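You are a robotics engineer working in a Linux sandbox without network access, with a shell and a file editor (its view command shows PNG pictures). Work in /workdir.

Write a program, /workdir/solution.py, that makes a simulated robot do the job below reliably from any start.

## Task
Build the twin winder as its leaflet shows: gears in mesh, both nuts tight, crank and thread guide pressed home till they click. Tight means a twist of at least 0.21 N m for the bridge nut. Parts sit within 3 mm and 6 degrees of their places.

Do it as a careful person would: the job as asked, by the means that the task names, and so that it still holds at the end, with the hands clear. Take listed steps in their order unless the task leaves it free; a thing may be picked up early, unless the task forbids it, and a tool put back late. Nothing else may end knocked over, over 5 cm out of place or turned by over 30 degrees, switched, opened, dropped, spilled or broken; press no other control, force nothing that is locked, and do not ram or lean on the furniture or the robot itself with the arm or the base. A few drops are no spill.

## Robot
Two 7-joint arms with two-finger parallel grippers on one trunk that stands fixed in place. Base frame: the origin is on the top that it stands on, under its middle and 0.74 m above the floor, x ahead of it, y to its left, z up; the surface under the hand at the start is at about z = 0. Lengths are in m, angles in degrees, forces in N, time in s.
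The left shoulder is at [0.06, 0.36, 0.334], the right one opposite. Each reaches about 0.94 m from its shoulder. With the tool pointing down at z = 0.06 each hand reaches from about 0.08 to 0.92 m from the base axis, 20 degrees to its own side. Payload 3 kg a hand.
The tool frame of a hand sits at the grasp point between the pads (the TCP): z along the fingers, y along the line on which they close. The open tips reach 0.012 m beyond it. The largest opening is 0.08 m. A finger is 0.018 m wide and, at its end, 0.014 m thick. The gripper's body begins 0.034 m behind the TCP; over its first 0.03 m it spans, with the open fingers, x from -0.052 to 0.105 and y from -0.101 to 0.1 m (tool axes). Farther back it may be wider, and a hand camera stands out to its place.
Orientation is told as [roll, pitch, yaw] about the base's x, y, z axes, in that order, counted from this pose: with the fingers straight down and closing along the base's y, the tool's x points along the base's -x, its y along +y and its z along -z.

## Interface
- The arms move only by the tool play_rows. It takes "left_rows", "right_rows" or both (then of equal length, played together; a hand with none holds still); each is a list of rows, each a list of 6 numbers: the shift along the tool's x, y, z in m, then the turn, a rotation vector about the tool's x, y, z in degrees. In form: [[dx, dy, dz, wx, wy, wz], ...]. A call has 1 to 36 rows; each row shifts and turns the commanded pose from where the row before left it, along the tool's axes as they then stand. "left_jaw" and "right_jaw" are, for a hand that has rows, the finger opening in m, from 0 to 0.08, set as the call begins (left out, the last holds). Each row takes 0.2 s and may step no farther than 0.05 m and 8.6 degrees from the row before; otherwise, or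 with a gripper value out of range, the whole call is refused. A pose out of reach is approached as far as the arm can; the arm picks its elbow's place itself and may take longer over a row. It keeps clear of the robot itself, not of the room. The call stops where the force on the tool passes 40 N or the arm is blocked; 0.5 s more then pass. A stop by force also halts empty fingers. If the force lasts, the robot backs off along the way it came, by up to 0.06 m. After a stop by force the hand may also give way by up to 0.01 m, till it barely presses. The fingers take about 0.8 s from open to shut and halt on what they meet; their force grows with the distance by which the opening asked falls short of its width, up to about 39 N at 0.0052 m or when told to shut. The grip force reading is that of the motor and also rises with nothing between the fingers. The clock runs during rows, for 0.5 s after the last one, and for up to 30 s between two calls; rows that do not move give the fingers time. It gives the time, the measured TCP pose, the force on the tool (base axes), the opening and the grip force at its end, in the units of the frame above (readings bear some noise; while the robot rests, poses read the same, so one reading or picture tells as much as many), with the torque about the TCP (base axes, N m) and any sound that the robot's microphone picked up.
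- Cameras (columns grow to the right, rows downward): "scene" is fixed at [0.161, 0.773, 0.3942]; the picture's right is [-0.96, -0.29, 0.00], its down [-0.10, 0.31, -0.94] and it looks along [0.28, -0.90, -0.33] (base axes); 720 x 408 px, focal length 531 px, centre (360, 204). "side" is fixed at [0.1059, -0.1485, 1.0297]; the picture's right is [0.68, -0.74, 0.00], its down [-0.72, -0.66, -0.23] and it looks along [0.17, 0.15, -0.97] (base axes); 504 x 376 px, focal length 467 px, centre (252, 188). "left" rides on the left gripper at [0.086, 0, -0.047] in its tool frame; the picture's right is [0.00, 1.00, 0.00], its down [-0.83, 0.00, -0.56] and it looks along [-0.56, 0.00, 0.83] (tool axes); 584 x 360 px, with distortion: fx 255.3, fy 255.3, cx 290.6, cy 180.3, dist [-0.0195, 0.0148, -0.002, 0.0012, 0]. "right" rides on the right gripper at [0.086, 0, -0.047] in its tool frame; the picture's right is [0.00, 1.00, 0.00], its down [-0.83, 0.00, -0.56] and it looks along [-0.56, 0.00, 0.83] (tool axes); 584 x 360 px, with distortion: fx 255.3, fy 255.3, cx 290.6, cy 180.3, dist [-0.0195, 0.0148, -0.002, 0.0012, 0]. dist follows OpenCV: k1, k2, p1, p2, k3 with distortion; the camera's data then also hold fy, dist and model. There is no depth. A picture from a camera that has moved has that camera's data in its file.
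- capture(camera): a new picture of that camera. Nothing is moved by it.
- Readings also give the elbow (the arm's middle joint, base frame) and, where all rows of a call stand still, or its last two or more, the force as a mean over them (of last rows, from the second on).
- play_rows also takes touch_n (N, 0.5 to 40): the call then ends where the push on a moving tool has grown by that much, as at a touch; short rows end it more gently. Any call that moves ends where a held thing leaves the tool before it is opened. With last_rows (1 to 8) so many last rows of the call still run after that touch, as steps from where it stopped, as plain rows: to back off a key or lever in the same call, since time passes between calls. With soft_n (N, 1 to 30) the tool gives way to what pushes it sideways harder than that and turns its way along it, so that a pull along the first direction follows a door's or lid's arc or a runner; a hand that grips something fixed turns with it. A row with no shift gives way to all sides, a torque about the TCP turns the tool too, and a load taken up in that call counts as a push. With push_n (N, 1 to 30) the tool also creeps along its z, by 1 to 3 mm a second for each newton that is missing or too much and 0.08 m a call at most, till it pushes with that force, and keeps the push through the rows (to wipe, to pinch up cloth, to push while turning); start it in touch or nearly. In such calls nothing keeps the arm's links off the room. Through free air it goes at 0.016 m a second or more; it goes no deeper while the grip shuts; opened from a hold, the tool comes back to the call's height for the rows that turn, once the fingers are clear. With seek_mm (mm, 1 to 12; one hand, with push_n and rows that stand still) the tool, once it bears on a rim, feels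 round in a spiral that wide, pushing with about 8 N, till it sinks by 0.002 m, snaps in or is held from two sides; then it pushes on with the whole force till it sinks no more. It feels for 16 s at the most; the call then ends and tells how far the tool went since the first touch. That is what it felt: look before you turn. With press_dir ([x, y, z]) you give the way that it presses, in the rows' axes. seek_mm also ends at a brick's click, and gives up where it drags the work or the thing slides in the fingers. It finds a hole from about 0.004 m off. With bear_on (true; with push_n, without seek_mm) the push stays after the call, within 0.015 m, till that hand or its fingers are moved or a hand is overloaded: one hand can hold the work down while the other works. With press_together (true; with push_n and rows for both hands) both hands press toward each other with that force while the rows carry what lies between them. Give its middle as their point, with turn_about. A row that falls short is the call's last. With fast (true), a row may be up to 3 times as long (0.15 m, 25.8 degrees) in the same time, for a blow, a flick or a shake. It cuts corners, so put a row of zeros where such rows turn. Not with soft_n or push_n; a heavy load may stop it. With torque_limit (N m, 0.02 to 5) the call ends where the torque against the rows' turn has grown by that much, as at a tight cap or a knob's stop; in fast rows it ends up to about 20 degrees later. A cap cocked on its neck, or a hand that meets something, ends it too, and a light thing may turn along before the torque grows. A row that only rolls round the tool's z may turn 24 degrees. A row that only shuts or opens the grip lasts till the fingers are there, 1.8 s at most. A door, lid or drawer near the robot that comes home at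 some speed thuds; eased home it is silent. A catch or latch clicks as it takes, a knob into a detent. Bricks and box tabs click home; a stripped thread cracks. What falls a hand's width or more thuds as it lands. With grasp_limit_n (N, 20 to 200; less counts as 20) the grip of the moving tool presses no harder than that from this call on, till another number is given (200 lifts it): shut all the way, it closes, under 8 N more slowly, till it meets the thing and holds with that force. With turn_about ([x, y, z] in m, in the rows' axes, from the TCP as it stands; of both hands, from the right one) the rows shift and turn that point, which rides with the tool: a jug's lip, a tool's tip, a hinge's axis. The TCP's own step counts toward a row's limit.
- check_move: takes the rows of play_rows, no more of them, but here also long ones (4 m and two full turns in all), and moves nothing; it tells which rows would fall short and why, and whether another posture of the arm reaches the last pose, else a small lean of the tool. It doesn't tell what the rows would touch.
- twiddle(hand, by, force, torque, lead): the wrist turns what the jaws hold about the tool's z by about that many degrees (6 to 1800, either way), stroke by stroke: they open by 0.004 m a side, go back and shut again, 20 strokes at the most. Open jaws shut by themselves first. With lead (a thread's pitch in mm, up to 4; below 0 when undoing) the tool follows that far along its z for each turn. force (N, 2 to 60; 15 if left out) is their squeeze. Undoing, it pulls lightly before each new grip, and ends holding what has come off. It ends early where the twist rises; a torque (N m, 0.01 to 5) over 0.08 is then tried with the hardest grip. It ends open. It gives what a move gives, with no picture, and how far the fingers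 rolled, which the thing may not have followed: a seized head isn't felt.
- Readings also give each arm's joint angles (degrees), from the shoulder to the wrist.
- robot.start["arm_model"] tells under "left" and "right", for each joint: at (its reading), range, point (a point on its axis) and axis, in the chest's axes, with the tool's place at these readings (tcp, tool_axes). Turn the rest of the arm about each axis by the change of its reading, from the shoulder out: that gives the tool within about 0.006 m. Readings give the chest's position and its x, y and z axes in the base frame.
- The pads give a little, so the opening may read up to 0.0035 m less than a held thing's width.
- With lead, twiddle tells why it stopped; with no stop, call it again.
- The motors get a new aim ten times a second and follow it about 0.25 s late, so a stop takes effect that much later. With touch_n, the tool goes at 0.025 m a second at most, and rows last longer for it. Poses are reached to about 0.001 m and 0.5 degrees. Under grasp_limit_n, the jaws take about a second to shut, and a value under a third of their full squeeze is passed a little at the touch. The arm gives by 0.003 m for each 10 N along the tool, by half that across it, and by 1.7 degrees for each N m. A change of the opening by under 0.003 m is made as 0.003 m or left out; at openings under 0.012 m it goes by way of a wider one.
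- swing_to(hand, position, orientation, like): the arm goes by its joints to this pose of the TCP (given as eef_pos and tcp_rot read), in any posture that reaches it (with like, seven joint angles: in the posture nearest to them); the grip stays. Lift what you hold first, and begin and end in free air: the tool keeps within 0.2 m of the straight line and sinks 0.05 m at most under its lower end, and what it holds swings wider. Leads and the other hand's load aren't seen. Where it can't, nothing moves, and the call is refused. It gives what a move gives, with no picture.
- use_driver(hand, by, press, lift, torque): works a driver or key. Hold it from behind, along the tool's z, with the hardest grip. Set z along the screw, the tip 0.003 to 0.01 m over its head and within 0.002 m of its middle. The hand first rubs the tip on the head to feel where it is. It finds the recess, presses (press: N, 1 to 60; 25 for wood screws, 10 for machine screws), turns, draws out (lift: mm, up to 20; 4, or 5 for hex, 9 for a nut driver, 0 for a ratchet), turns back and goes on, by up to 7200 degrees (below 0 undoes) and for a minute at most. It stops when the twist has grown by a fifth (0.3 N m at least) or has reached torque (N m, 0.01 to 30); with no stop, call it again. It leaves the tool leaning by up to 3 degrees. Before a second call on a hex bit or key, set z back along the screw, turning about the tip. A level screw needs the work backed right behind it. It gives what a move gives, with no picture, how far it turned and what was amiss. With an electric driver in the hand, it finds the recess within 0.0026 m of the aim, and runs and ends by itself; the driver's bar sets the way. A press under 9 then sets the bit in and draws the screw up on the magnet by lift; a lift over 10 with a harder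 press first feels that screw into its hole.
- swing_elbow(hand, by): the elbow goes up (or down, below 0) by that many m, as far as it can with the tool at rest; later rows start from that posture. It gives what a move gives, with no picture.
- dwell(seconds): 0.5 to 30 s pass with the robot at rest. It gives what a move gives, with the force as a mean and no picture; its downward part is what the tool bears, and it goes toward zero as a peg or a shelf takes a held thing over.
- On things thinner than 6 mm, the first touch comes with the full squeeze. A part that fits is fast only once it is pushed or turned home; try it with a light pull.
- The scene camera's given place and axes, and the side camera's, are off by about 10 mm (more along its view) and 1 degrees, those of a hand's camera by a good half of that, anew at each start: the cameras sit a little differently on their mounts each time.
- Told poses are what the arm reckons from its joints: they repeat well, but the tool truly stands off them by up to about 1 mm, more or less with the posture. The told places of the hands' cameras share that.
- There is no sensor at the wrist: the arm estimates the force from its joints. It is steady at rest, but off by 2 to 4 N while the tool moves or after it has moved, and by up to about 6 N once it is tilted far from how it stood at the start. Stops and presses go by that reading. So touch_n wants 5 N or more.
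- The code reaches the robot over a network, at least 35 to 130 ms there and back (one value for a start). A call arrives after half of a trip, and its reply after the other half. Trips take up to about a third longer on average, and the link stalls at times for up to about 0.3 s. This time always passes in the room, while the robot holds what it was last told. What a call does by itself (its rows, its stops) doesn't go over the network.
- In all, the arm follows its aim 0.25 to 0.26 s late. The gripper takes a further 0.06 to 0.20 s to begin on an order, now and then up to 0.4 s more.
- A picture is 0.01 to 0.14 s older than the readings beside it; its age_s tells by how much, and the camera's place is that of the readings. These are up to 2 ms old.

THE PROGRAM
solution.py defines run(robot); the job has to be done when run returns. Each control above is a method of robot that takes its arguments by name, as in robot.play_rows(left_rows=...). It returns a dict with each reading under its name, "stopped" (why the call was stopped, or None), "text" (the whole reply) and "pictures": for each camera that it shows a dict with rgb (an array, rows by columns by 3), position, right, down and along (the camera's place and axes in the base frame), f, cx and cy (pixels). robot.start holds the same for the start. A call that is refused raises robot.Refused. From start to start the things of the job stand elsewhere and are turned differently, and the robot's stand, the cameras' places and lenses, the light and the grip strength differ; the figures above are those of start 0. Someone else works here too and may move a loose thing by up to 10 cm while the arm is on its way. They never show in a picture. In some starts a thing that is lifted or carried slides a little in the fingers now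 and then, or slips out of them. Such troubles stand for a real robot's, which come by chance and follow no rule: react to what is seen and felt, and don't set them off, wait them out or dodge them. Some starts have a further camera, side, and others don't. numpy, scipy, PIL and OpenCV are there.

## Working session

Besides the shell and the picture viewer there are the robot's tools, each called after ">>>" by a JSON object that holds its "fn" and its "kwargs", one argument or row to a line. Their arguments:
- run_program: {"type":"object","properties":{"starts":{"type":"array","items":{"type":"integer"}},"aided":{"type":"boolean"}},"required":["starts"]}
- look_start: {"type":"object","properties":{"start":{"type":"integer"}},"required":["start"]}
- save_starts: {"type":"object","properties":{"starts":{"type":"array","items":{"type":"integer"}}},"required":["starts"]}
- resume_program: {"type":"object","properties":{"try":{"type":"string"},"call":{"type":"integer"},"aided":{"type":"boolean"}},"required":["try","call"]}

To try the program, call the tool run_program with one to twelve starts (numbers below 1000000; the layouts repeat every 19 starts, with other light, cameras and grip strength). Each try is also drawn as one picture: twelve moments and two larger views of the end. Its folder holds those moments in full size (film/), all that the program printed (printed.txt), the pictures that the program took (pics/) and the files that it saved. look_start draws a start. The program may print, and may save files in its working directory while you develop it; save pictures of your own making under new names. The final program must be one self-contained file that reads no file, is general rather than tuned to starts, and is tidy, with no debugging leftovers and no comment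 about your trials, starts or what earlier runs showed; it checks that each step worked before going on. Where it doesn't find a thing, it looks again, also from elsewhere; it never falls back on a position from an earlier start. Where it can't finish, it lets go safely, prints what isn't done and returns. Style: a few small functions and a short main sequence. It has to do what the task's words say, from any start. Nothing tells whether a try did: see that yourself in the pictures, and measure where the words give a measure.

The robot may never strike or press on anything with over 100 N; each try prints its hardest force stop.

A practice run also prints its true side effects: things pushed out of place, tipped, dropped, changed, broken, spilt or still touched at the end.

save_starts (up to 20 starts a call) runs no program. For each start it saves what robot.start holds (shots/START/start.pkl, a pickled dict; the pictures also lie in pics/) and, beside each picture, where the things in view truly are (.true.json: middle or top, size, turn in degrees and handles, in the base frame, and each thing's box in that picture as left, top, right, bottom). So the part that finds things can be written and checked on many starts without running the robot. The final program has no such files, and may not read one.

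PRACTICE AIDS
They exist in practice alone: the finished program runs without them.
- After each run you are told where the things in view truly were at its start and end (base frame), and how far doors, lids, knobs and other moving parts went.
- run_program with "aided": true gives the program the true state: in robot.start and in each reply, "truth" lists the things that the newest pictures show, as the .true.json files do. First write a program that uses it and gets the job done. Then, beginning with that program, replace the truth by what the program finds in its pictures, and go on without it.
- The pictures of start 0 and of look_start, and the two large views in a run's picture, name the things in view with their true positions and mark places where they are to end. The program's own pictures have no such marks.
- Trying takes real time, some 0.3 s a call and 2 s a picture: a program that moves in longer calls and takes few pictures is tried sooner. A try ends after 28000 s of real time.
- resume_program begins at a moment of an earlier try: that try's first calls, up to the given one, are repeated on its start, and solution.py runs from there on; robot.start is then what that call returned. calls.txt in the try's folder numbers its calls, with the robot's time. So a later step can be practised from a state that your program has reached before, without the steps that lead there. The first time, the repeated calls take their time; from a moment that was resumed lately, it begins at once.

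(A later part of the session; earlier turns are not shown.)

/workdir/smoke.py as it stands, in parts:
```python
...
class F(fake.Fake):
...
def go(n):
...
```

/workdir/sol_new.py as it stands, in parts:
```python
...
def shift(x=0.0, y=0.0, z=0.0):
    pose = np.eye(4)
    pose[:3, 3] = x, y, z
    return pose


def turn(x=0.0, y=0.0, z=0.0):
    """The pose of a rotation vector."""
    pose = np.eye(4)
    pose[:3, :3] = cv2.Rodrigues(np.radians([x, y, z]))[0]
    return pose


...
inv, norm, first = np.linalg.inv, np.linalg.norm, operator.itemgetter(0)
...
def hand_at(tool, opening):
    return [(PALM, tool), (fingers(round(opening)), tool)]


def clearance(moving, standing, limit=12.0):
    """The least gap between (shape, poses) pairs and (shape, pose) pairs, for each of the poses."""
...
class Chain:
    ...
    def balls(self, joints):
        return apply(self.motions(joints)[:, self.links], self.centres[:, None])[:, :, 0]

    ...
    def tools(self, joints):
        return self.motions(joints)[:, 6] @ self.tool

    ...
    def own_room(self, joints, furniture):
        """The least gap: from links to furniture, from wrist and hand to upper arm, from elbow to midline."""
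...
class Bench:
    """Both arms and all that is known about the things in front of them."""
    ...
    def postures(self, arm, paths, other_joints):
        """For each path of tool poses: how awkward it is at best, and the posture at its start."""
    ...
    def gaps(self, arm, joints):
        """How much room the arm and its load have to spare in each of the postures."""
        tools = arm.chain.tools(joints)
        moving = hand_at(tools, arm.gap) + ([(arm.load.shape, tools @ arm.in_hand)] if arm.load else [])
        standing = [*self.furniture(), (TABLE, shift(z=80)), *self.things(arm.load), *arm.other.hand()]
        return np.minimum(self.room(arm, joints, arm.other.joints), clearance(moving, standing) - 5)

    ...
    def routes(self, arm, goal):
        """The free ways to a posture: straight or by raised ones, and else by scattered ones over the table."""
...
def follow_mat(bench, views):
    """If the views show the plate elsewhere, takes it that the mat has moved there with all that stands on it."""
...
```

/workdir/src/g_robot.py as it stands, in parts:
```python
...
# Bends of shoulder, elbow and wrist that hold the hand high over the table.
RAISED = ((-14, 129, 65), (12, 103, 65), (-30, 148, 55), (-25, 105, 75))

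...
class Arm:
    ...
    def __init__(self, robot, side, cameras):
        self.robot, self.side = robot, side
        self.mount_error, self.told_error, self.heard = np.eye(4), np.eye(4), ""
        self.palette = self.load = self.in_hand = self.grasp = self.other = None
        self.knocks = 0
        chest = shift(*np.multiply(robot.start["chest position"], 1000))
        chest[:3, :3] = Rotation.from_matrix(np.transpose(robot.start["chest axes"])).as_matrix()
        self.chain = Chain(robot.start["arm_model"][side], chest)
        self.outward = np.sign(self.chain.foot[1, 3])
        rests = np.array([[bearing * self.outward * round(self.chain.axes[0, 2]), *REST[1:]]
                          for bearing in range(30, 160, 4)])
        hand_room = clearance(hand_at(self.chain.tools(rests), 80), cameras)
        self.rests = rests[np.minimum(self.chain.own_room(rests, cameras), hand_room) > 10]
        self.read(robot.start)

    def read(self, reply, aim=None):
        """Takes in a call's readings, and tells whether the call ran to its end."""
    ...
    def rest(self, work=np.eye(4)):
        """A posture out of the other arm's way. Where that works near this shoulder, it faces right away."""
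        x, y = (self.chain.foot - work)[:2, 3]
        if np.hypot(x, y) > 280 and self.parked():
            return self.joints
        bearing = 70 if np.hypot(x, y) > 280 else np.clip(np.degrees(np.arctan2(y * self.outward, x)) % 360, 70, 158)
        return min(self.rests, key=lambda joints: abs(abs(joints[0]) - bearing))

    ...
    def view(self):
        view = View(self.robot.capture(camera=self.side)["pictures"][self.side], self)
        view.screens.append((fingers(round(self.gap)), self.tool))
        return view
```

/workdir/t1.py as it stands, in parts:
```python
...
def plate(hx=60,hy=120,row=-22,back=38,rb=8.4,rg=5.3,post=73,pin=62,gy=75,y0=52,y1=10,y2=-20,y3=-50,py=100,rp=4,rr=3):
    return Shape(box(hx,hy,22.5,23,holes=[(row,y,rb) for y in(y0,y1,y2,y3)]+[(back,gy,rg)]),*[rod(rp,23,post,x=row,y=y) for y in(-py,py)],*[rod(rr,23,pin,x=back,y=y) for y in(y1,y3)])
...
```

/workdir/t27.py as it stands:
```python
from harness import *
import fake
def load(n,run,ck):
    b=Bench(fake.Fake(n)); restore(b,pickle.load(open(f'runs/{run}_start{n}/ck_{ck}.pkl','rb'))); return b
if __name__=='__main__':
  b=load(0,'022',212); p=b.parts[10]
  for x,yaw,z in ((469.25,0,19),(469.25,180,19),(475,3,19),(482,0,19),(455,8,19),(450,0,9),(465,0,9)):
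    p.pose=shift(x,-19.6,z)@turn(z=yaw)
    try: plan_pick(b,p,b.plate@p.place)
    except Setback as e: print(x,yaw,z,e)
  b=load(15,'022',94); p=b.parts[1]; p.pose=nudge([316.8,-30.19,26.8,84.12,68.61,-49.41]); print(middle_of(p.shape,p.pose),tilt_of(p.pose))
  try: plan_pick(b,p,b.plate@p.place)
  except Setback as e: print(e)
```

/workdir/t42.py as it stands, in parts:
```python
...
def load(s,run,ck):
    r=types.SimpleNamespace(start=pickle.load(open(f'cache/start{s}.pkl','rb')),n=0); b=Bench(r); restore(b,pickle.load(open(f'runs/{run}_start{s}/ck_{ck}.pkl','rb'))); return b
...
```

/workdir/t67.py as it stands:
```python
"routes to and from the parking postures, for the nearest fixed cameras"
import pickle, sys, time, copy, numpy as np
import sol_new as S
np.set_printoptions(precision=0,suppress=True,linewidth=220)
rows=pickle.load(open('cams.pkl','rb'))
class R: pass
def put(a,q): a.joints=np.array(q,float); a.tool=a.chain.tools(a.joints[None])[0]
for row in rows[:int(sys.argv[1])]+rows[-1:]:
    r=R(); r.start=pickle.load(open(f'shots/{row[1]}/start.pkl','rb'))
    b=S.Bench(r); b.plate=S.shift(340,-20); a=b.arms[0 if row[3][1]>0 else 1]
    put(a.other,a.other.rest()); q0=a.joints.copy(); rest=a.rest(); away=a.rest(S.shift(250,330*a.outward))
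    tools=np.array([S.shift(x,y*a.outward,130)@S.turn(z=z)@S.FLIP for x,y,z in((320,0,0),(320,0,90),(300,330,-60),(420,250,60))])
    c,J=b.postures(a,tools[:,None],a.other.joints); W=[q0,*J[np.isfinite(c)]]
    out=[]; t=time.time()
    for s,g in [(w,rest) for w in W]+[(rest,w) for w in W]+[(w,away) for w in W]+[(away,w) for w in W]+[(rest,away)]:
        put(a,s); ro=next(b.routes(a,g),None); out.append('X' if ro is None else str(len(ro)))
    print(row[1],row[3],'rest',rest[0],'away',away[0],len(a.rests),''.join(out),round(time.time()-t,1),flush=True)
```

```bash
cd /workdir && python3 - <<'E'
def sub(f,a,b):
    s=open(f).read(); assert s.count(a)==1,(f,a); open(f,'w').write(s.replace(a,b))
sub('src/g_robot.py','''        hand_room = clearance(hand_at(self.chain.tools(rests), 80), cameras)
        self.rests = rests[np.minimum(self.chain.own_room(rests, cameras), hand_room) > 10]
''','''        hands = hand_at(self.chain.tools(rests), 80)
        room = np.minimum(self.chain.own_room(rests, cameras), clearance(hands, cameras, 25.0))
        self.rests = rests[room > room.max() - 1]
''')
E
./mk /workdir/sol_new.py
cat > t68.py <<'E'
import pickle, sys, time, copy, numpy as np
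import sol_new as S
np.set_printoptions(precision=0,suppress=True,linewidth=220)
class R: pass
r=R(); r.start=pickle.load(open('shots/134/start.pkl','rb')); b=S.Bench(r); b.plate=S.shift(340,-20); a=b.arms[0]
a.other.joints=a.other.rest(); a.other.tool=a.other.chain.tools(a.other.joints[None])[0]
print(len(a.rests),a.chain.own_room(a.rests,[]), a.chain.range.T)
for bend in (*S.RAISED,(-35,160,40),(-40,160,45),(-45,162,45),(-50,160,55),(-25,158,30)):
    J=np.array([[-be,bend[0],0,bend[1],0,bend[2],0] for be in (0,35,70,110,158)],float)
    print(bend,a.chain.tools(J)[0,:3,3],b.gaps(a,J),a.chain.own_room(J,[]),(a.chain.balls(J)[0,:,0]+a.chain.radii).max()-60)
E
python3 t68.py; timeout 500 python3 t67.py 32
```

```text
1736 lines; over 120 columns: 0
33 [160. 160. 160. 160. 160. 160. 160. 160. 160. 160. 160. 160. 160. 160. 160. 160. 160. 160. 160. 160. 160. 160. 160. 160. 160. 160. 160. 160. 160. 160. 160. 160. 160.] [[-164.  -99. -164.    6. -164.  -33. -209.]
 [ 164.   99.  164.  174.  164.  179.  119.]]
(-14, 129, 65) [535. 360. 366.] [7. 7. 7. 7. 7.] [188. 188. 188. 188. 188.] 526.5882895838236
(12, 103, 65) [677. 360. 331.] [  7.   7. -79. -63.   7.] [229. 229. 229. 229. 229.] 669.4151242307241
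(-30, 148, 55) [464. 360. 347.] [7. 7. 7. 7. 7.] [149. 149. 149. 149. 149.] 435.14785406513647
(-25, 105, 75) [532. 360. 653.] [7. 7. 7. 7. 7.] [227. 226. 227. 227. 227.] 452.5627234314028
(-35, 160, 40) [447. 360. 310.] [7. 7. 7. 7. 7.] [119. 119. 119. 119. 119.] 394.82500030291476
(-40, 160, 45) [432. 360. 331.] [7. 7. 7. 7. 7.] [119. 119. 119. 119. 119.] 380.50253335464254
(-45, 162, 45) [422. 360. 345.] [7. 7. 7. 7. 7.] [113. 113. 113. 113. 113.] 361.65665731509466
(-50, 160, 55) [399. 360. 369.] [7. 7. 7. 7. 7.] [119. 119. 109. 109. 119.] 346.64154002776553
(-25, 158, 30) [483. 360. 281.] [7. 7. 7. 7. 7.] [126. 126. 126. 126. 126.] 425.3444154031967
94 [116. 707. 342.] rest -66.0 away -158.0 27 22212221344334433 0.6
113 [115. 546. 684.] rest -38.0 away -158.0 16 11211121455445543 1.9
53 [126. 776. 390.] rest -54.0 away -158.0 21 12211221445444542 0.7
0 [161. 773. 394.] rest -50.0 away -158.0 22 22212221444444443 0.6
23 [120. 787. 361.] rest -58.0 away -158.0 22 12211221444444443 0.6
133 [112. 774. 453.] rest -54.0 away -158.0 23 12211221445444543 0.8
72 [120. 794. 345.] rest -58.0 away -158.0 22 12211221444444443 0.7
88 [158. 751. 538.] rest -50.0 away -158.0 24 12211221432243223 0.4
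81 [388. 664. 414.] rest -70.0 away -158.0 26 33323332444344431 1.1
80 [191. 789. 453.] rest -50.0 away -158.0 24 12211221445444543 0.7
42 [240. 788. 369.] rest -90.0 away -158.0 23 33333333444444441 1.1
52 [116. 798. 485.] rest -58.0 away -158.0 24 12211221442444243 0.5
49 [263. 754. 488.] rest -78.0 away -158.0 24 33333332442444241 8.4
71 [117. 817. 430.] rest -62.0 away -158.0 25 12211221445444543 0.8
22 [286. 729. 524.] rest -74.0 away -158.0 24 33433343432243221 1.3
110 [102. 585. 750.] rest -66.0 away -158.0 27 12211221232223221 0.2
130 [216. 809. 365.] rest -50.0 away -158.0 23 12211221444444443 0.6
58 [255. 758. 519.] rest -78.0 away -158.0 25 33323332432243221 8.7
91 [260. 791. 412.] rest -78.0 away -158.0 26 33332332444444441 9.0
62 [427. 646. 476.] rest -70.0 away -158.0 27 34433443442344231 1.8
65 [185. 827. 397.] rest -54.0 away -158.0 24 12211221444444443 0.8
35 [317. 752. 480.] rest -70.0 away -158.0 26 33333332442444241 7.9
67 [191. 798. 525.] rest -58.0 away -158.0 26 12211221432243224 0.4
18 [435. 670. 483.] rest -70.0 away -158.0 27 34423442442244221 1.3
30 [351. 757. 466.] rest -70.0 away -158.0 27 34433443442344231 1.2
24 [381. 540. 700.] rest -70.0 away -158.0 33 22212221432243221 0.2
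41 [354. 753. 503.] rest -70.0 away -158.0 27 34433443442244221 1.8
29 [260. 835. 406.] rest -78.0 away -158.0 27 23432343244224421 0.8
93 [301. 795. 510.] rest -74.0 away -158.0 27 33323332332233221 3.1
84 [253. 853. 387.] rest -86.0 away -158.0 25 33333333244224421 0.8
6 [326. 811. 433.] rest -70.0 away -158.0 28 33423342244224421 0.7
114 [354. 805. 317.] rest -74.0 away -158.0 25 32323232444244421 0.6
8 [ -446. -1742.  1387.] rest -70.0 away -158.0 33 22212221233223321 0.2
```

```bash
cd /workdir && sed -i 's/^RAISED = ((-14, 129, 65), (12, 103, 65), (-30, 148, 55), (-25, 105, 75))/RAISED = ((-14, 129, 65), (12, 103, 65), (-30, 148, 55), (-25, 105, 75), (-45, 160, 55))/' src/g_robot.py && ./mk /workdir/sol_new.py && timeout 250 python3 t67.py 32
cat > t69.py <<'E'
"routes for random camera places, nearer than any seen"
import pickle, sys, time, copy, numpy as np
import sol_new as S
np.set_printoptions(precision=0,suppress=True,linewidth=220)
class R: pass
rng=np.random.default_rng(int(sys.argv[1])); bad=0; T=time.time(); n=0
while time.time()-T<270:
    n+=1
    r=R(); r.start=pickle.load(open(f'shots/{rng.integers(19)}/start.pkl','rb'))
    if rng.random()<.75: rad,be,z=rng.uniform(350,540),rng.uniform(30,100),rng.uniform(310,550)
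    else: rad,be,z=rng.uniform(180,430),rng.uniform(25,100),rng.uniform(670,790)
    sg=rng.choice([1,-1]); c=np.array([60+rad*np.cos(np.radians(be)),sg*(360+rad*np.sin(np.radians(be))),z])
    if np.linalg.norm(c-[340,-20,30])<760: n-=1; continue
    r.start['pictures']['scene']['position']=c/1000
    b=S.Bench(r); b.plate=S.shift(340,-20); a=b.arms[0 if sg>0 else 1]
    def put(a,q): a.joints=np.array(q,float); a.tool=a.chain.tools(a.joints[None])[0]
    put(a.other,a.other.rest()); q0=a.joints.copy(); rest=a.rest(); away=a.rest(S.shift(250,330*a.outward))
    tools=np.array([S.shift(x,y*a.outward,130)@S.turn(z=z)@S.FLIP for x,y,z in((320,0,rng.uniform(-180,180)),(300,330,rng.uniform(-180,180)))])
    cc,J=b.postures(a,tools[:,None],a.other.joints); W=[q0,*J[np.isfinite(cc)]]
    out=[]; t=time.time()
    for s,g in [(w,rest) for w in W]+[(rest,w) for w in W]+[(W[-1],away),(away,W[-1]),(rest,away)]:
        put(a,s); ro=next(b.routes(a,g),None); out.append('X' if ro is None else str(len(ro)))
    if 'X' in out or time.time()-t>4: bad+='X' in out; print(c,int(rad),int(be),'rest',rest[0],'away',away[0],len(a.rests),''.join(out),round(time.time()-t,1),flush=True)
print(bad,'of',n)
E
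python3 t69.py 1 & python3 t69.py 2; wait; python3 -c "
import pickle,numpy as np
print(sorted(int(np.linalg.norm(r[3]-[340,-20,30])) for r in pickle.load(open('/workdir/cams.pkl','rb')))[:12])"
```

```text
1736 lines; over 120 columns: 0
94 [116. 707. 342.] rest -66.0 away -158.0 27 22212221344334433 0.6
113 [115. 546. 684.] rest -38.0 away -158.0 16 11211121344234423 0.5
53 [126. 776. 390.] rest -54.0 away -158.0 21 12211221445444542 0.8
0 [161. 773. 394.] rest -50.0 away -158.0 22 22212221444444443 0.7
23 [120. 787. 361.] rest -58.0 away -158.0 22 12211221444444443 0.7
133 [112. 774. 453.] rest -54.0 away -158.0 23 12211221445444543 0.8
72 [120. 794. 345.] rest -58.0 away -158.0 22 12211221444444443 0.7
88 [158. 751. 538.] rest -50.0 away -158.0 24 12211221432243223 0.5
81 [388. 664. 414.] rest -70.0 away -158.0 26 33323332444344431 1.2
80 [191. 789. 453.] rest -50.0 away -158.0 24 12211221445444543 0.8
42 [240. 788. 369.] rest -90.0 away -158.0 23 33333333244224421 1.1
52 [116. 798. 485.] rest -58.0 away -158.0 24 12211221442244223 0.5
49 [263. 754. 488.] rest -78.0 away -158.0 24 33323332442444241 3.8
71 [117. 817. 430.] rest -62.0 away -158.0 25 12211221445444542 0.8
22 [286. 729. 524.] rest -74.0 away -158.0 24 33323332432243221 0.8
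110 [102. 585. 750.] rest -66.0 away -158.0 27 12211221232223221 0.2
130 [216. 809. 365.] rest -50.0 away -158.0 23 12211221444244423 0.6
58 [255. 758. 519.] rest -78.0 away -158.0 25 33323332432243221 1.0
91 [260. 791. 412.] rest -78.0 away -158.0 26 33332332444244421 8.6
62 [427. 646. 476.] rest -70.0 away -158.0 27 33323332442244221 0.8
65 [185. 827. 397.] rest -54.0 away -158.0 24 12211221444244423 0.7
35 [317. 752. 480.] rest -70.0 away -158.0 26 33423342442244221 0.9
67 [191. 798. 525.] rest -58.0 away -158.0 26 12211221432243223 0.3
18 [435. 670. 483.] rest -70.0 away -158.0 27 33323332442244221 0.7
30 [351. 757. 466.] rest -70.0 away -158.0 27 33323332442244221 0.9
24 [381. 540. 700.] rest -70.0 away -158.0 33 22212221432243221 0.3
41 [354. 753. 503.] rest -70.0 away -158.0 27 33323332442244221 0.8
29 [260. 835. 406.] rest -78.0 away -158.0 27 23332333244224421 0.6
93 [301. 795. 510.] rest -74.0 away -158.0 27 23322332232223221 0.7
84 [253. 853. 387.] rest -86.0 away -158.0 25 33333333244224421 0.7
6 [326. 811. 433.] rest -70.0 away -158.0 28 33323332244224421 0.6
114 [354. 805. 317.] rest -74.0 away -158.0 25 32323232444244421 0.5
8 [ -446. -1742.  1387.] rest -70.0 away -158.0 33 22212221233223321 0.2
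[128. 777. 467.] 422 80 rest -54.0 away -158.0 24 22X2443 1.5
[325. 585. 701.] 347 40 rest -70.0 away -158.0 33 22X2331 1.3
[188. 804. 476.] 461 73 rest -50.0 away -158.0 24 12X2553 1.9
[253. 773. 412.] 455 64 rest -82.0 away -158.0 24 3333441 5.5
[237. 767. 425.] 443 66 rest -82.0 away -158.0 24 2323441 4.7
[236. 856. 374.] 525 70 rest -50.0 away -158.0 24 12X2443 1.5
[ 19. 767. 356.] 409 95 rest -70.0 away -158.0 22 22X2552 1.6
[ 82. 888. 452.] 528 87 rest -70.0 away -158.0 29 22X2442 1.5
[357. 508. 712.] 331 26 rest -70.0 away -158.0 33 22X2331 1.3
[467. 703. 442.] 532 40 rest -70.0 away -158.0 29 22X2441 1.4
[ 60. 572. 719.] 212 90 rest -58.0 away -158.0 18 22X2442 1.5
[223. 778. 407.] 449 68 rest -86.0 away -158.0 24 3323441 5.4
[174. 820. 549.] 473 76 rest -62.0 away -158.0 27 23X3332 1.7
[186. 769. 396.] 427 72 rest -46.0 away -158.0 22 12X2443 1.6
[384. 652. 393.] 436 41 rest -70.0 away -158.0 24 23X3441 1.6
[355. 724. 489.] 468 51 rest -70.0 away -158.0 25 34X4221 1.7
[222. 758. 353.] 430 67 rest -90.0 away -158.0 23 33X3441 1.5
[144. 840. 517.] 487 80 rest -66.0 away -158.0 27 22X2332 1.6
[-13. 855. 322.] 500 98 rest -70.0 away -158.0 24 22X2332 1.6
[216. 632. 780.] 313 60 rest -70.0 away -158.0 33 22X2331 1.6
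[182. 511. 767.] 194 51 rest -74.0 away -158.0 23 23X3331 1.5
[306. 770. 515.] 477 59 rest -74.0 away -158.0 27 33X3331 1.7
[275. 725. 385.] 423 59 rest -82.0 away -158.0 22 33X3441 1.5
[244. 755. 422.] 435 65 rest -82.0 away -158.0 23 3323441 5.1
[293. 759. 434.] 461 59 rest -74.0 away -158.0 25 3333441 5.6
[255. 773. 462.] 456 64 rest -82.0 away -158.0 24 33X3441 1.5
[151. 825. 499.] 473 78 rest -62.0 away -158.0 26 22X2442 1.5
[379. 773. 540.] 521 52 rest -70.0 away -158.0 29 22X2331 1.4
[245. 704. 453.] 390 61 rest -78.0 away -158.0 22 33X3441 1.7
[145. 713. 460.] 362 76 rest -46.0 away -158.0 22 12X2443 1.6
[231. 798. 411.] 469 68 rest -82.0 away -158.0 26 3323441 4.4
[210. 848. 334.] 510 72 rest -54.0 away -158.0 24 22X2443 1.7
[257. 456. 742.] 219 25 rest -70.0 away -158.0 28 22X2331 1.3
[270. 734. 524.] 428 60 rest -74.0 away -158.0 25 33X3331 1.5
[213. 766. 437.] 434 69 rest -86.0 away -158.0 23 3333441 4.7
[316. 708. 411.] 432 53 rest -70.0 away -158.0 23 23X3441 4.2
[116. 768. 505.] 412 82 rest -54.0 away -158.0 23 22X2553 2.2
[304. 694. 455.] 413 53 rest -70.0 away -158.0 23 33X3441 1.7
[221. 728. 382.] 402 66 rest -90.0 away -158.0 21 33X3441 1.6
[448. 637. 426.] 476 35 rest -70.0 away -158.0 28 33X3441 1.8
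[150. 867. 449.] 515 79 rest -66.0 away -158.0 27 22X2442 1.6
[381. 626. 528.] 416 39 rest -70.0 away -158.0 27 34X4331 2.1
[265. 587. 778.] 305 47 rest -70.0 away -158.0 33 22X2331 1.5
[249. 864. 466.] 538 69 rest -78.0 away -158.0 29 22X2441 1.5
[223. 792. 412.] 461 69 rest -86.0 away -158.0 24 2323441 4.6
[446. 678. 520.] 500 39 rest -70.0 away -158.0 27 23X3331 1.4
[129. 724. 465.] 370 79 rest -50.0 away -158.0 22 12X2443 1.5
27 of 705
12 of 709
[782, 786, 786, 787, 788, 789, 805, 806, 822, 822, 824, 830]
```

```bash
cd /workdir && ls cache | grep survey | tr '\n' ' '; grep -n "def restore" -A14 dv.py harness.py | cut -c1-200; cat > t70.py <<'E'
from smoke import *
import smoke
rows=pickle.load(open('cams.pkl','rb')); cam={r[1]:r[3] for r in rows[:40][::-1]}
init=F.__init__
for arg in sys.argv[1:]:
    n,c1,c2=map(int,arg.split(','))
    def new(s,k):
        init(s,k); s.start['pictures']['scene']['position']=cam[c1]/1000; s.start['pictures']['side']['position']=cam[c2]/1000
    F.__init__=new; t=time.time(); print(arg,cam[c1],cam[c2]); go(n); print(int(time.time()-t),'s',flush=True)
E
L=($(ls cache | grep survey | sed 's/survey//;s/.pkl//' | grep -E '^[0-9]+$')); 
(timeout 560 python3 t70.py ${L[0]},81,24 ${L[1]},91,113 ${L[2]},94,24 ${L[3]},62,113 ${L[8]},49,110 > /tmp/a.txt 2>&1 &  timeout 560 python3 t70.py ${L[4]},42,113 ${L[5]},22,24 ${L[6]},81,110 ${L[7]},130,24 ${L[9]},35,24 > /tmp/b.txt 2>&1; wait); cut -c1-170 /tmp/a.txt /tmp/b.txt | grep -v "^plan"
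```

```text
survey0.pkl survey1.pkl survey100.pkl survey101.pkl survey102.pkl survey103.pkl survey105.pkl survey108.pkl survey11.pkl survey115.pkl survey116.pkl survey117.pkl survey118.pkl survey119.pkl survey120.pkl survey124.pkl survey127.pkl survey146.pkl survey15.pkl survey16.pkl survey17.pkl survey18.pkl survey19.pkl survey2.pkl survey24.pkl survey26.pkl survey27.pkl survey28.pkl survey29.pkl survey3.pkl survey30.pkl survey31.pkl survey32.pkl survey33.pkl survey34.pkl survey35.pkl survey36.pkl survey37.pkl survey39.pkl survey4.pkl survey40.pkl survey41.pkl survey42.pkl survey43.pkl survey44.pkl survey45.pkl survey46.pkl survey47.pkl survey49.pkl survey5.pkl survey52.pkl survey53.pkl survey54.pkl survey55.pkl survey6.pkl survey62.pkl survey63.pkl survey64.pkl survey65.pkl survey66.pkl survey67.pkl survey68.pkl survey69.pkl survey70.pkl survey71.pkl survey72.pkl survey73.pkl survey74.pkl survey75.pkl survey76.pkl survey77.pkl survey78.pkl survey79.pkl survey80.pkl survey81.pkl survey82.pkl survey83.pkl survey84.pkl survey85.pkl survey86.pkl survey87.pkl survey88.pkl survey89.pkl survey90.pkl survey91.pkl survey92.pkl survey93.pkl survey94.pkl survey95.pkl survey96.pkl survey97.pkl survey98.pkl survey99.pkl harness.py:29:def restore(b,s,full=True):
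harness.py-30-    b.plate=s['plate']
harness.py-31-    for p,d in zip(b.parts,s['parts']): vars(p).update(d); p.shape=SHAPES[p.kind]; p.fit=FITS[p.kind]
harness.py-32-    for a,d in zip(b.arms,s['arms']):
harness.py-33-        if full:
harness.py-34-            vars(a).update(d); a.load=None if d['load'] is None else b.parts[d['load']]
harness.py-35-        else: a.mount_error,a.palette,a.told_error=d['mount_error'],d['palette'],d['told_error']; a.read(a.reply)
harness.py-36-def checkpoint(b,name=''):
harness.py-37-    pickle.dump(state(b),open(f'ck_{b.robot.n}.pkl','wb')); log('== CHECKPOINT',b.robot.n,name)
harness.py-38-import dv; dv.checkpoint=checkpoint
harness.py-39-def begin(robot,resume=None):
harness.py-40-    r=Proxy(robot)
harness.py-41-    if resume:
harness.py-42-        s=pickle.load(open(f'/workdir/runs/{resume[0]}/ck_{resume[1]}.pkl','rb'))
harness.py-43-        base=pickle.load(open('/workdir/cache/start%d.pkl'%startno(),'rb'))
0,81,24 [388.4 664.3 414.5] [381.  539.7 699.6]
## 0
128 swings
86 s
1,91,113 [259.5 791.1 412.2] [114.7 545.6 683.8]
## 1
104 swings
44 s
100,94,24 [115.7 707.  342.2] [381.  539.7 699.6]
## 100
115 swings
35 s
101,62,113 [426.8 646.5 475.6] [114.7 545.6 683.8]
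## 101
104 swings
23 s
11,49,110 [263.4 753.9 488.2] [101.7 584.6 749.7]
## 11
153 swings
52 s
102,42,113 [240.1 788.  369.4] [114.7 545.6 683.8]
## 102
93 swings
46 s
103,22,24 [286.  728.9 523.6] [381.  539.7 699.6]
## 103
Setback: the fingers did not get round the crank.
Traceback (most recent call last):
  File "/workdir/t70.py", line 9, in <module>
    F.__init__=new; t=time.time(); print(arg,cam[c1],cam[c2]); go(n); print(int(time.time()-t),'s',flush=True)
                                                               ~~^^^
  File "/workdir/smoke.py", line 41, in go
    try: install(b,p)
         ~~~~~~~^^^^^
  File "<string>", line 1730, in install
  File "<string>", line 1708, in advance
  File "<string>", line 1683, in search
  File "<string>", line 1070, in follow_mat
  File "<string>", line 976, in refit
  File "/workdir/smoke.py", line 25, in <lambda>
    dv.fit=lambda shape,views,model,spread,reaches,screens=(),start=0.:(model(np.zeros(len(spread)),views[0]),np.zeros(len(spread)))[1]
                                                                                                    ~~~~~^^^
IndexError: list index out of range
```

```bash
cd /workdir && sed -n '/^def follow_mat/,/^def look_round/p' sol_new.py; sed -n '/^def fit(/,/^def best_shift/p' sol_new.py; sed -n 1,42p src/k_hold.py; python3 - <<'E'
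import pickle, sol_new as S
class R: pass
r=R(); r.start=pickle.load(open('shots/134/start.pkl','rb')); b=S.Bench(r); b.plate=S.shift(340,-20)
S.follow_mat(b,[]); print('no views ok',b.plate[:3,3])
E
(timeout 500 python3 smoke.py 103 > /tmp/a.txt 2>&1 &  timeout 560 python3 t70.py 105,81,110 108,130,24 115,35,24 > /tmp/b.txt 2>&1; wait); cut -c1-170 /tmp/a.txt | tail -22; grep -v "^plan" /tmp/b.txt
```

```text
def follow_mat(bench, views):
    """If the views show the plate elsewhere, takes it that the mat has moved there with all that stands on it."""
    views = closest_views(views, bench.plate[:3, 3], 6)
    plate = best_shift(PLATE, bench.plate, map(View.blurred, views), 4 * flat_grid(26))
    plate = refit(PLATE, plate, views, [12, 8, 5, 3, 2, 2], [])
    here, there = (likeness(PLATE, pose, views) for pose in (bench.plate, plate))
    if there > max(here + 0.12, 0.3) and norm((plate - bench.plate)[:2, 3]) > 4:
        plate = shift(*plate[:2, 3]) @ turn(z=yaw_of(plate))
        for part in bench.parts:
            if part.pose is not None and bench.ground(part.pose[None, :3, 3])[0]:
                part.pose = plate @ inv(bench.plate) @ part.pose
        bench.plate = plate


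def look_round(bench, point):
def fit(shape, views, model, spread, reaches, screens=(), start=0.0):
    """Finds the numbers for which model(numbers, view), the shape's pose, lies on the pictures' edges.

    `spread` tells how far from zero each number is expected, `reaches` how far to look for edges in each round.
    """
    spread = np.array(spread, float)
    numbers = np.zeros(len(spread)) + start
    for reach in reaches:
        slopes, misses, weights = [np.zeros((0, len(spread)))], [[]], [[]]
        for view in views:
            points, pixels, normals = outline_in(view, shape, model(numbers, view), screens)
            if len(points):
                varied = np.array([model(numbers + 0.01 * step, view) for step in np.eye(len(spread))])
                slopes.append(((view.project(apply(varied, points)) - pixels) * normals).sum(-1).T / 0.01)
                miss, clear = nearest_edges(view, pixels, normals, reach)
                misses.append(miss)
                weights.append(clear)
        slopes, misses, weights = map(np.concatenate, (slopes, misses, weights))
        step = np.zeros(len(spread))
        for tolerance in (reach, reach / 2, reach / 4, reach / 4):
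            weighed = slopes.T * weights / (1 + ((misses - slopes @ step) / tolerance) ** 2) ** 2 / reach ** 2
            step = np.linalg.solve(weighed @ slopes + np.diag(spread ** -2), weighed @ misses - numbers / spread ** 2)
        numbers = numbers + step
    return numbers


def likeness(shape, pose, views, screens=()):
    """From 0 to 1: how well the pictures' edges and paints bear out that the shape is there."""
    edges, paints = [np.zeros(5)], [[0]]
    for view in views:
        _, pixels, normals = outline_in(view, shape, pose, screens)
        if len(pixels):
            miss, clear = nearest_edges(view, pixels, normals, 2.5)
            edges.append(clear * np.exp(-(miss / 1.5) ** 2))
        points, paint = shape.surface((inv(pose) @ view.pose)[:3, 3], pose[2, :3])
        shown = view.shows(apply(pose, points), screens)
        columns, rows = view.project(apply(pose, points[shown])).round().astype(int).T
        paints.append(view.paints[rows, columns] == paint[shown])
    edges, paints = np.concatenate(edges), np.concatenate(paints)
    return edges.sum() / max(len(edges), 20 * len(views)) * min(1, 0.5 + 1.2 * paints.mean())


def closest_views(views, point, count):
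    views = [view for view in views if view.shows(point[None])[0]]
    return sorted(views, key=lambda view: norm(view.pose[:3, 3] - point))[:count]


class PaintCloud:
    """For each small cell over the table: the share of the views that show each paint there."""
    CELL, CORNER, CELLS = 2.5, np.array([-60, -640, -2.5]), (280, 480, 36)

    def __init__(self, views, ground):
        self.ground = ground(np.mgrid[:self.CELLS[0], :self.CELLS[1], :1].T[0] * self.CELL + self.CORNER)
        votes = np.zeros((*self.CELLS[::-1], PART_PAINTS + 1), np.uint8)
        for view in views:
            grid = np.mgrid[3:view.size[0]:6, 3:view.size[1]:6].T
            open_table = view.shows(view.on_level(grid.reshape(-1, 2), 0)).reshape(grid.shape[:2])
            usable = cv2.resize(cv2.erode(open_table.astype(np.uint8), None), view.size)
            marks = np.dstack([view.paints == paint for paint in range(PART_PAINTS)] + [usable]) * usable[..., None]
            for level, layer in enumerate(votes):
                to_picture = view.lens @ (inv(view.pose) @ shift(*self.CORNER) @ shift(z=level * self.CELL))[:3]
                layer += cv2.warpPerspective(marks, to_picture[:, [0, 1, 3]] * [self.CELL, self.CELL, 1],
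                                             self.CELLS[:2], flags=cv2.WARP_INVERSE_MAP | cv2.INTER_NEAREST)
        for layer in votes:
            layer[:] = layer * np.float32(255) / (layer[..., -1:] + np.float32(1))
        self.shares = votes

    def cells(self, points):
        cells = np.clip((points - self.CORNER) / self.CELL + 0.5, 0, np.subtract(self.CELLS, 1)).astype(int)
        return cells[..., 2], cells[..., 1], cells[..., 0]

    def lumps(self, paint, radius):
        """The places where the paint is thick over about that radius, the thickest first."""
        shares = ndimage.uniform_filter(self.shares[..., paint], (2, 3, 3))
        thick = cv2.GaussianBlur((shares.max(0) / 255) ** 3, (0, 0), 0.6 * radius / self.CELL)
        rows, columns = np.nonzero((thick == ndimage.maximum_filter(thick, 11)) & (thick > 0.06))
        cells = np.c_[columns, rows, np.average(np.indices((self.CELLS[2], len(rows)))[0], 0,
                                                (shares[:, rows, columns] + 1.0) ** 8)]
        return cells[np.argsort(-thick[rows, columns])] * self.CELL + self.CORNER

    def rise(self, points):
        """How far each set of points has to go up to rest on the ground."""
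        return (self.ground[self.cells(points)[1:]] - points[..., 2]).max(-1)

    def best_pose(self, shape, place, turns):
        """The resting pose near the place in which the shape's upper faces best match the paints, and how well."""
        skin = shape.skin[np.linspace(0, len(shape.skin) - 1, 80).astype(int)]
        turns = turns @ shift(*-shape.centre[0])
        points = apply(turns, skin[:, :3] - skin[:, 3:6])[:, None]
        rims = apply(turns, shape.rims[::3, :3])[:, None]
        weights = np.clip(turns[:, None, 2, :3] @ skin[:, 3:6].T + 0.3, 0, 1)
        places = np.tile(place, (len(turns), 1))
        for stride in (4.5, 1.5) if shape.radius[0] < 20 else (22, 6, 1.5):
            places = places[:, None] + stride * flat_grid(2)
            places[..., 2] += self.rise(places[:, :, None] + rims)
            shares = self.shares[(*self.cells(places[:, :, None] + points), shape.paints[skin[:, 6].astype(int)])]
            scores = (shares * weights).sum(-1) / weights.sum(-1) / 255
            places = places[np.arange(len(turns)), scores.argmax(1)]
        best = scores.max(1).argmax()
        return scores.max(), shift(*places[best]) @ turns[best]


def flat_grid(count):
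    return np.mgrid[-count:count + 1, -count:count + 1, :1].reshape(3, -1).T.astype(float)


def best_shift(shape, pose, views, offsets, screens=()):

# ---------------------------------------------------------------- getting a part into the hand


def locate(bench, part, views):
    """Refines the part's pose in new views, and forgets it if they don't show the part there."""
    screens = bench.around(part.pose[:3, 3], 120, part)
    guesses = [part.pose, best_shift(part.shape, part.pose, views, 1.5 * flat_grid(7), screens)]
    score, pose = max((settle(part.shape, guess, views, screens) for guess in guesses), key=first)
    log("  locate", round(score, 2), middle_of(part.shape, pose) - middle_of(part.shape, part.pose), rotvec(inv(part.pose) @ pose))
    shot(bench, views[-1], [(part.shape, pose)], screens)
    lenient = len(part.tried) > 2 or any(arm.load for arm in bench.arms)
    part.last_seen, part.pose = part.pose, pose if score > (0.35 if lenient else 0.5) else None
    if part.pose is None:
        raise Setback(f"the {part.kind} is not where it was")


def check_hold(arm):
    part = arm.load
    if arm.gap < 2.5:
        arm.load = None
        part.lose(arm.tool)
    if arm.gap < arm.grasp.width - 4.5:
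        raise Setback(f"the {part.kind} has slipped")


def take(bench, arm, part, grasp, views=()):
    """From some way off: looks, comes in and closes the fingers on the part."""
    views = [*views, bench.view(arm)]
    arm.move(part.pose @ grasp.tool @ shift(z=-STANDOFF), jaw=grasp.opening)
    locate(bench, part, [*views, bench.view(arm)])
    tool = part.pose @ grasp.tool
    if norm(rotvec(inv(arm.tool) @ tool)) > 25:
        raise Setback(f"the {part.kind} lies another way round")
    if clearance(hand_at(tool[None], grasp.opening), bench.things(part) + arm.other.hand())[0] < -1.5:
        raise Setback(f"there is no room for the fingers at the {part.kind}")
    arm.move(tool @ shift(z=8 - STANDOFF), tool, step=5, touch_n=9)
    if norm((arm.tool - tool)[:3, 3]) > 3:
        part.pose = None
        raise Setback(f"the fingers did not get round the {part.kind}")
    arm.move(arm.aim, jaw=0, wait=2)
    if not -4.5 < arm.gap - grasp.width < 4.5:
no views ok [340. -20.   0.]
## 103
plan guide [ 499. -398.    4.] 66 air 0 7.1 right slant 21 82 at [-9.  1. 20.] 24 [ -20   -1    9  146   31   43 -165]
plan crank [ 432. -312.   20.] 91 air 0 10.2 right slant 20 112 at [13.  8. 10.] 61 [  90   -6  -69  145  145  -18 -142]
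Setback: the fingers did not get round the crank.
Traceback (most recent call last):
  File "/workdir/smoke.py", line 46, in <module>
    for n in sys.argv[1:]: go(int(n))
                           ~~^^^^^^^^
  File "/workdir/smoke.py", line 41, in go
    try: install(b,p)
         ~~~~~~~^^^^^
  File "<string>", line 1730, in install
  File "<string>", line 1708, in advance
  File "<string>", line 1683, in search
  File "<string>", line 1070, in follow_mat
  File "<string>", line 976, in refit
  File "/workdir/smoke.py", line 25, in <lambda>
    dv.fit=lambda shape,views,model,spread,reaches,screens=(),start=0.:(model(np.zeros(len(spread)),views[0]),np.zeros(len(spread)))[1]
                                                                                                    ~~~~~^^^
IndexError: list index out of range
105,81,110 [388.4 664.3 414.5] [101.7 584.6 749.7]
## 105
105 swings
68 s
108,130,24 [216.1 808.6 365.2] [381.  539.7 699.6]
## 108
121 swings
30 s
115,35,24 [316.7 752.4 480.3] [381.  539.7 699.6]
## 115
114 swings
25 s
```

```bash
cd /workdir && ./mk && cmp solution.py sol_new.py; diff sol_054.py solution.py
```

```text
1736 lines; over 120 columns: 0
517a518
> FIXED_CAMERA = Shape(rod(30, -25, 25), spacing=14)
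658c659
< RAISED = ((-14, 129, 65), (12, 103, 65), (-30, 148, 55), (-25, 105, 75))
---
> RAISED = ((-14, 129, 65), (12, 103, 65), (-30, 148, 55), (-25, 105, 75), (-45, 160, 55))
668c669
<     def __init__(self, robot, side):
---
>     def __init__(self, robot, side, cameras):
676a678,682
>         rests = np.array([[bearing * self.outward * round(self.chain.axes[0, 2]), *REST[1:]]
>                           for bearing in range(30, 160, 4)])
>         hands = hand_at(self.chain.tools(rests), 80)
>         room = np.minimum(self.chain.own_room(rests, cameras), clearance(hands, cameras, 25.0))
>         self.rests = rests[room > room.max() - 1]
714c720
<         return np.r_[bearing * self.outward * round(self.chain.axes[0, 2]), REST[1:]]
---
>         return min(self.rests, key=lambda joints: abs(abs(joints[0]) - bearing))
762c768,770
<         self.robot, self.arms = robot, [Arm(robot, side) for side in SIDES]
---
>         self.cameras = [(FIXED_CAMERA, shift(*np.multiply(picture["position"], 1000)))
>                         for name, picture in robot.start["pictures"].items() if name not in SIDES]
>         self.robot, self.arms = robot, [Arm(robot, side, self.cameras) for side in SIDES]
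770c778
<         room = [(TABLE, np.eye(4)), (BEYOND, shift(y=1150)), (BEYOND, shift(y=-1150)), *self.tall_things()]
---
>         room = [(TABLE, np.eye(4)), *((BEYOND, shift(y=y)) for y in (1150, -1150)), *self.cameras, *self.tall_things()]
```

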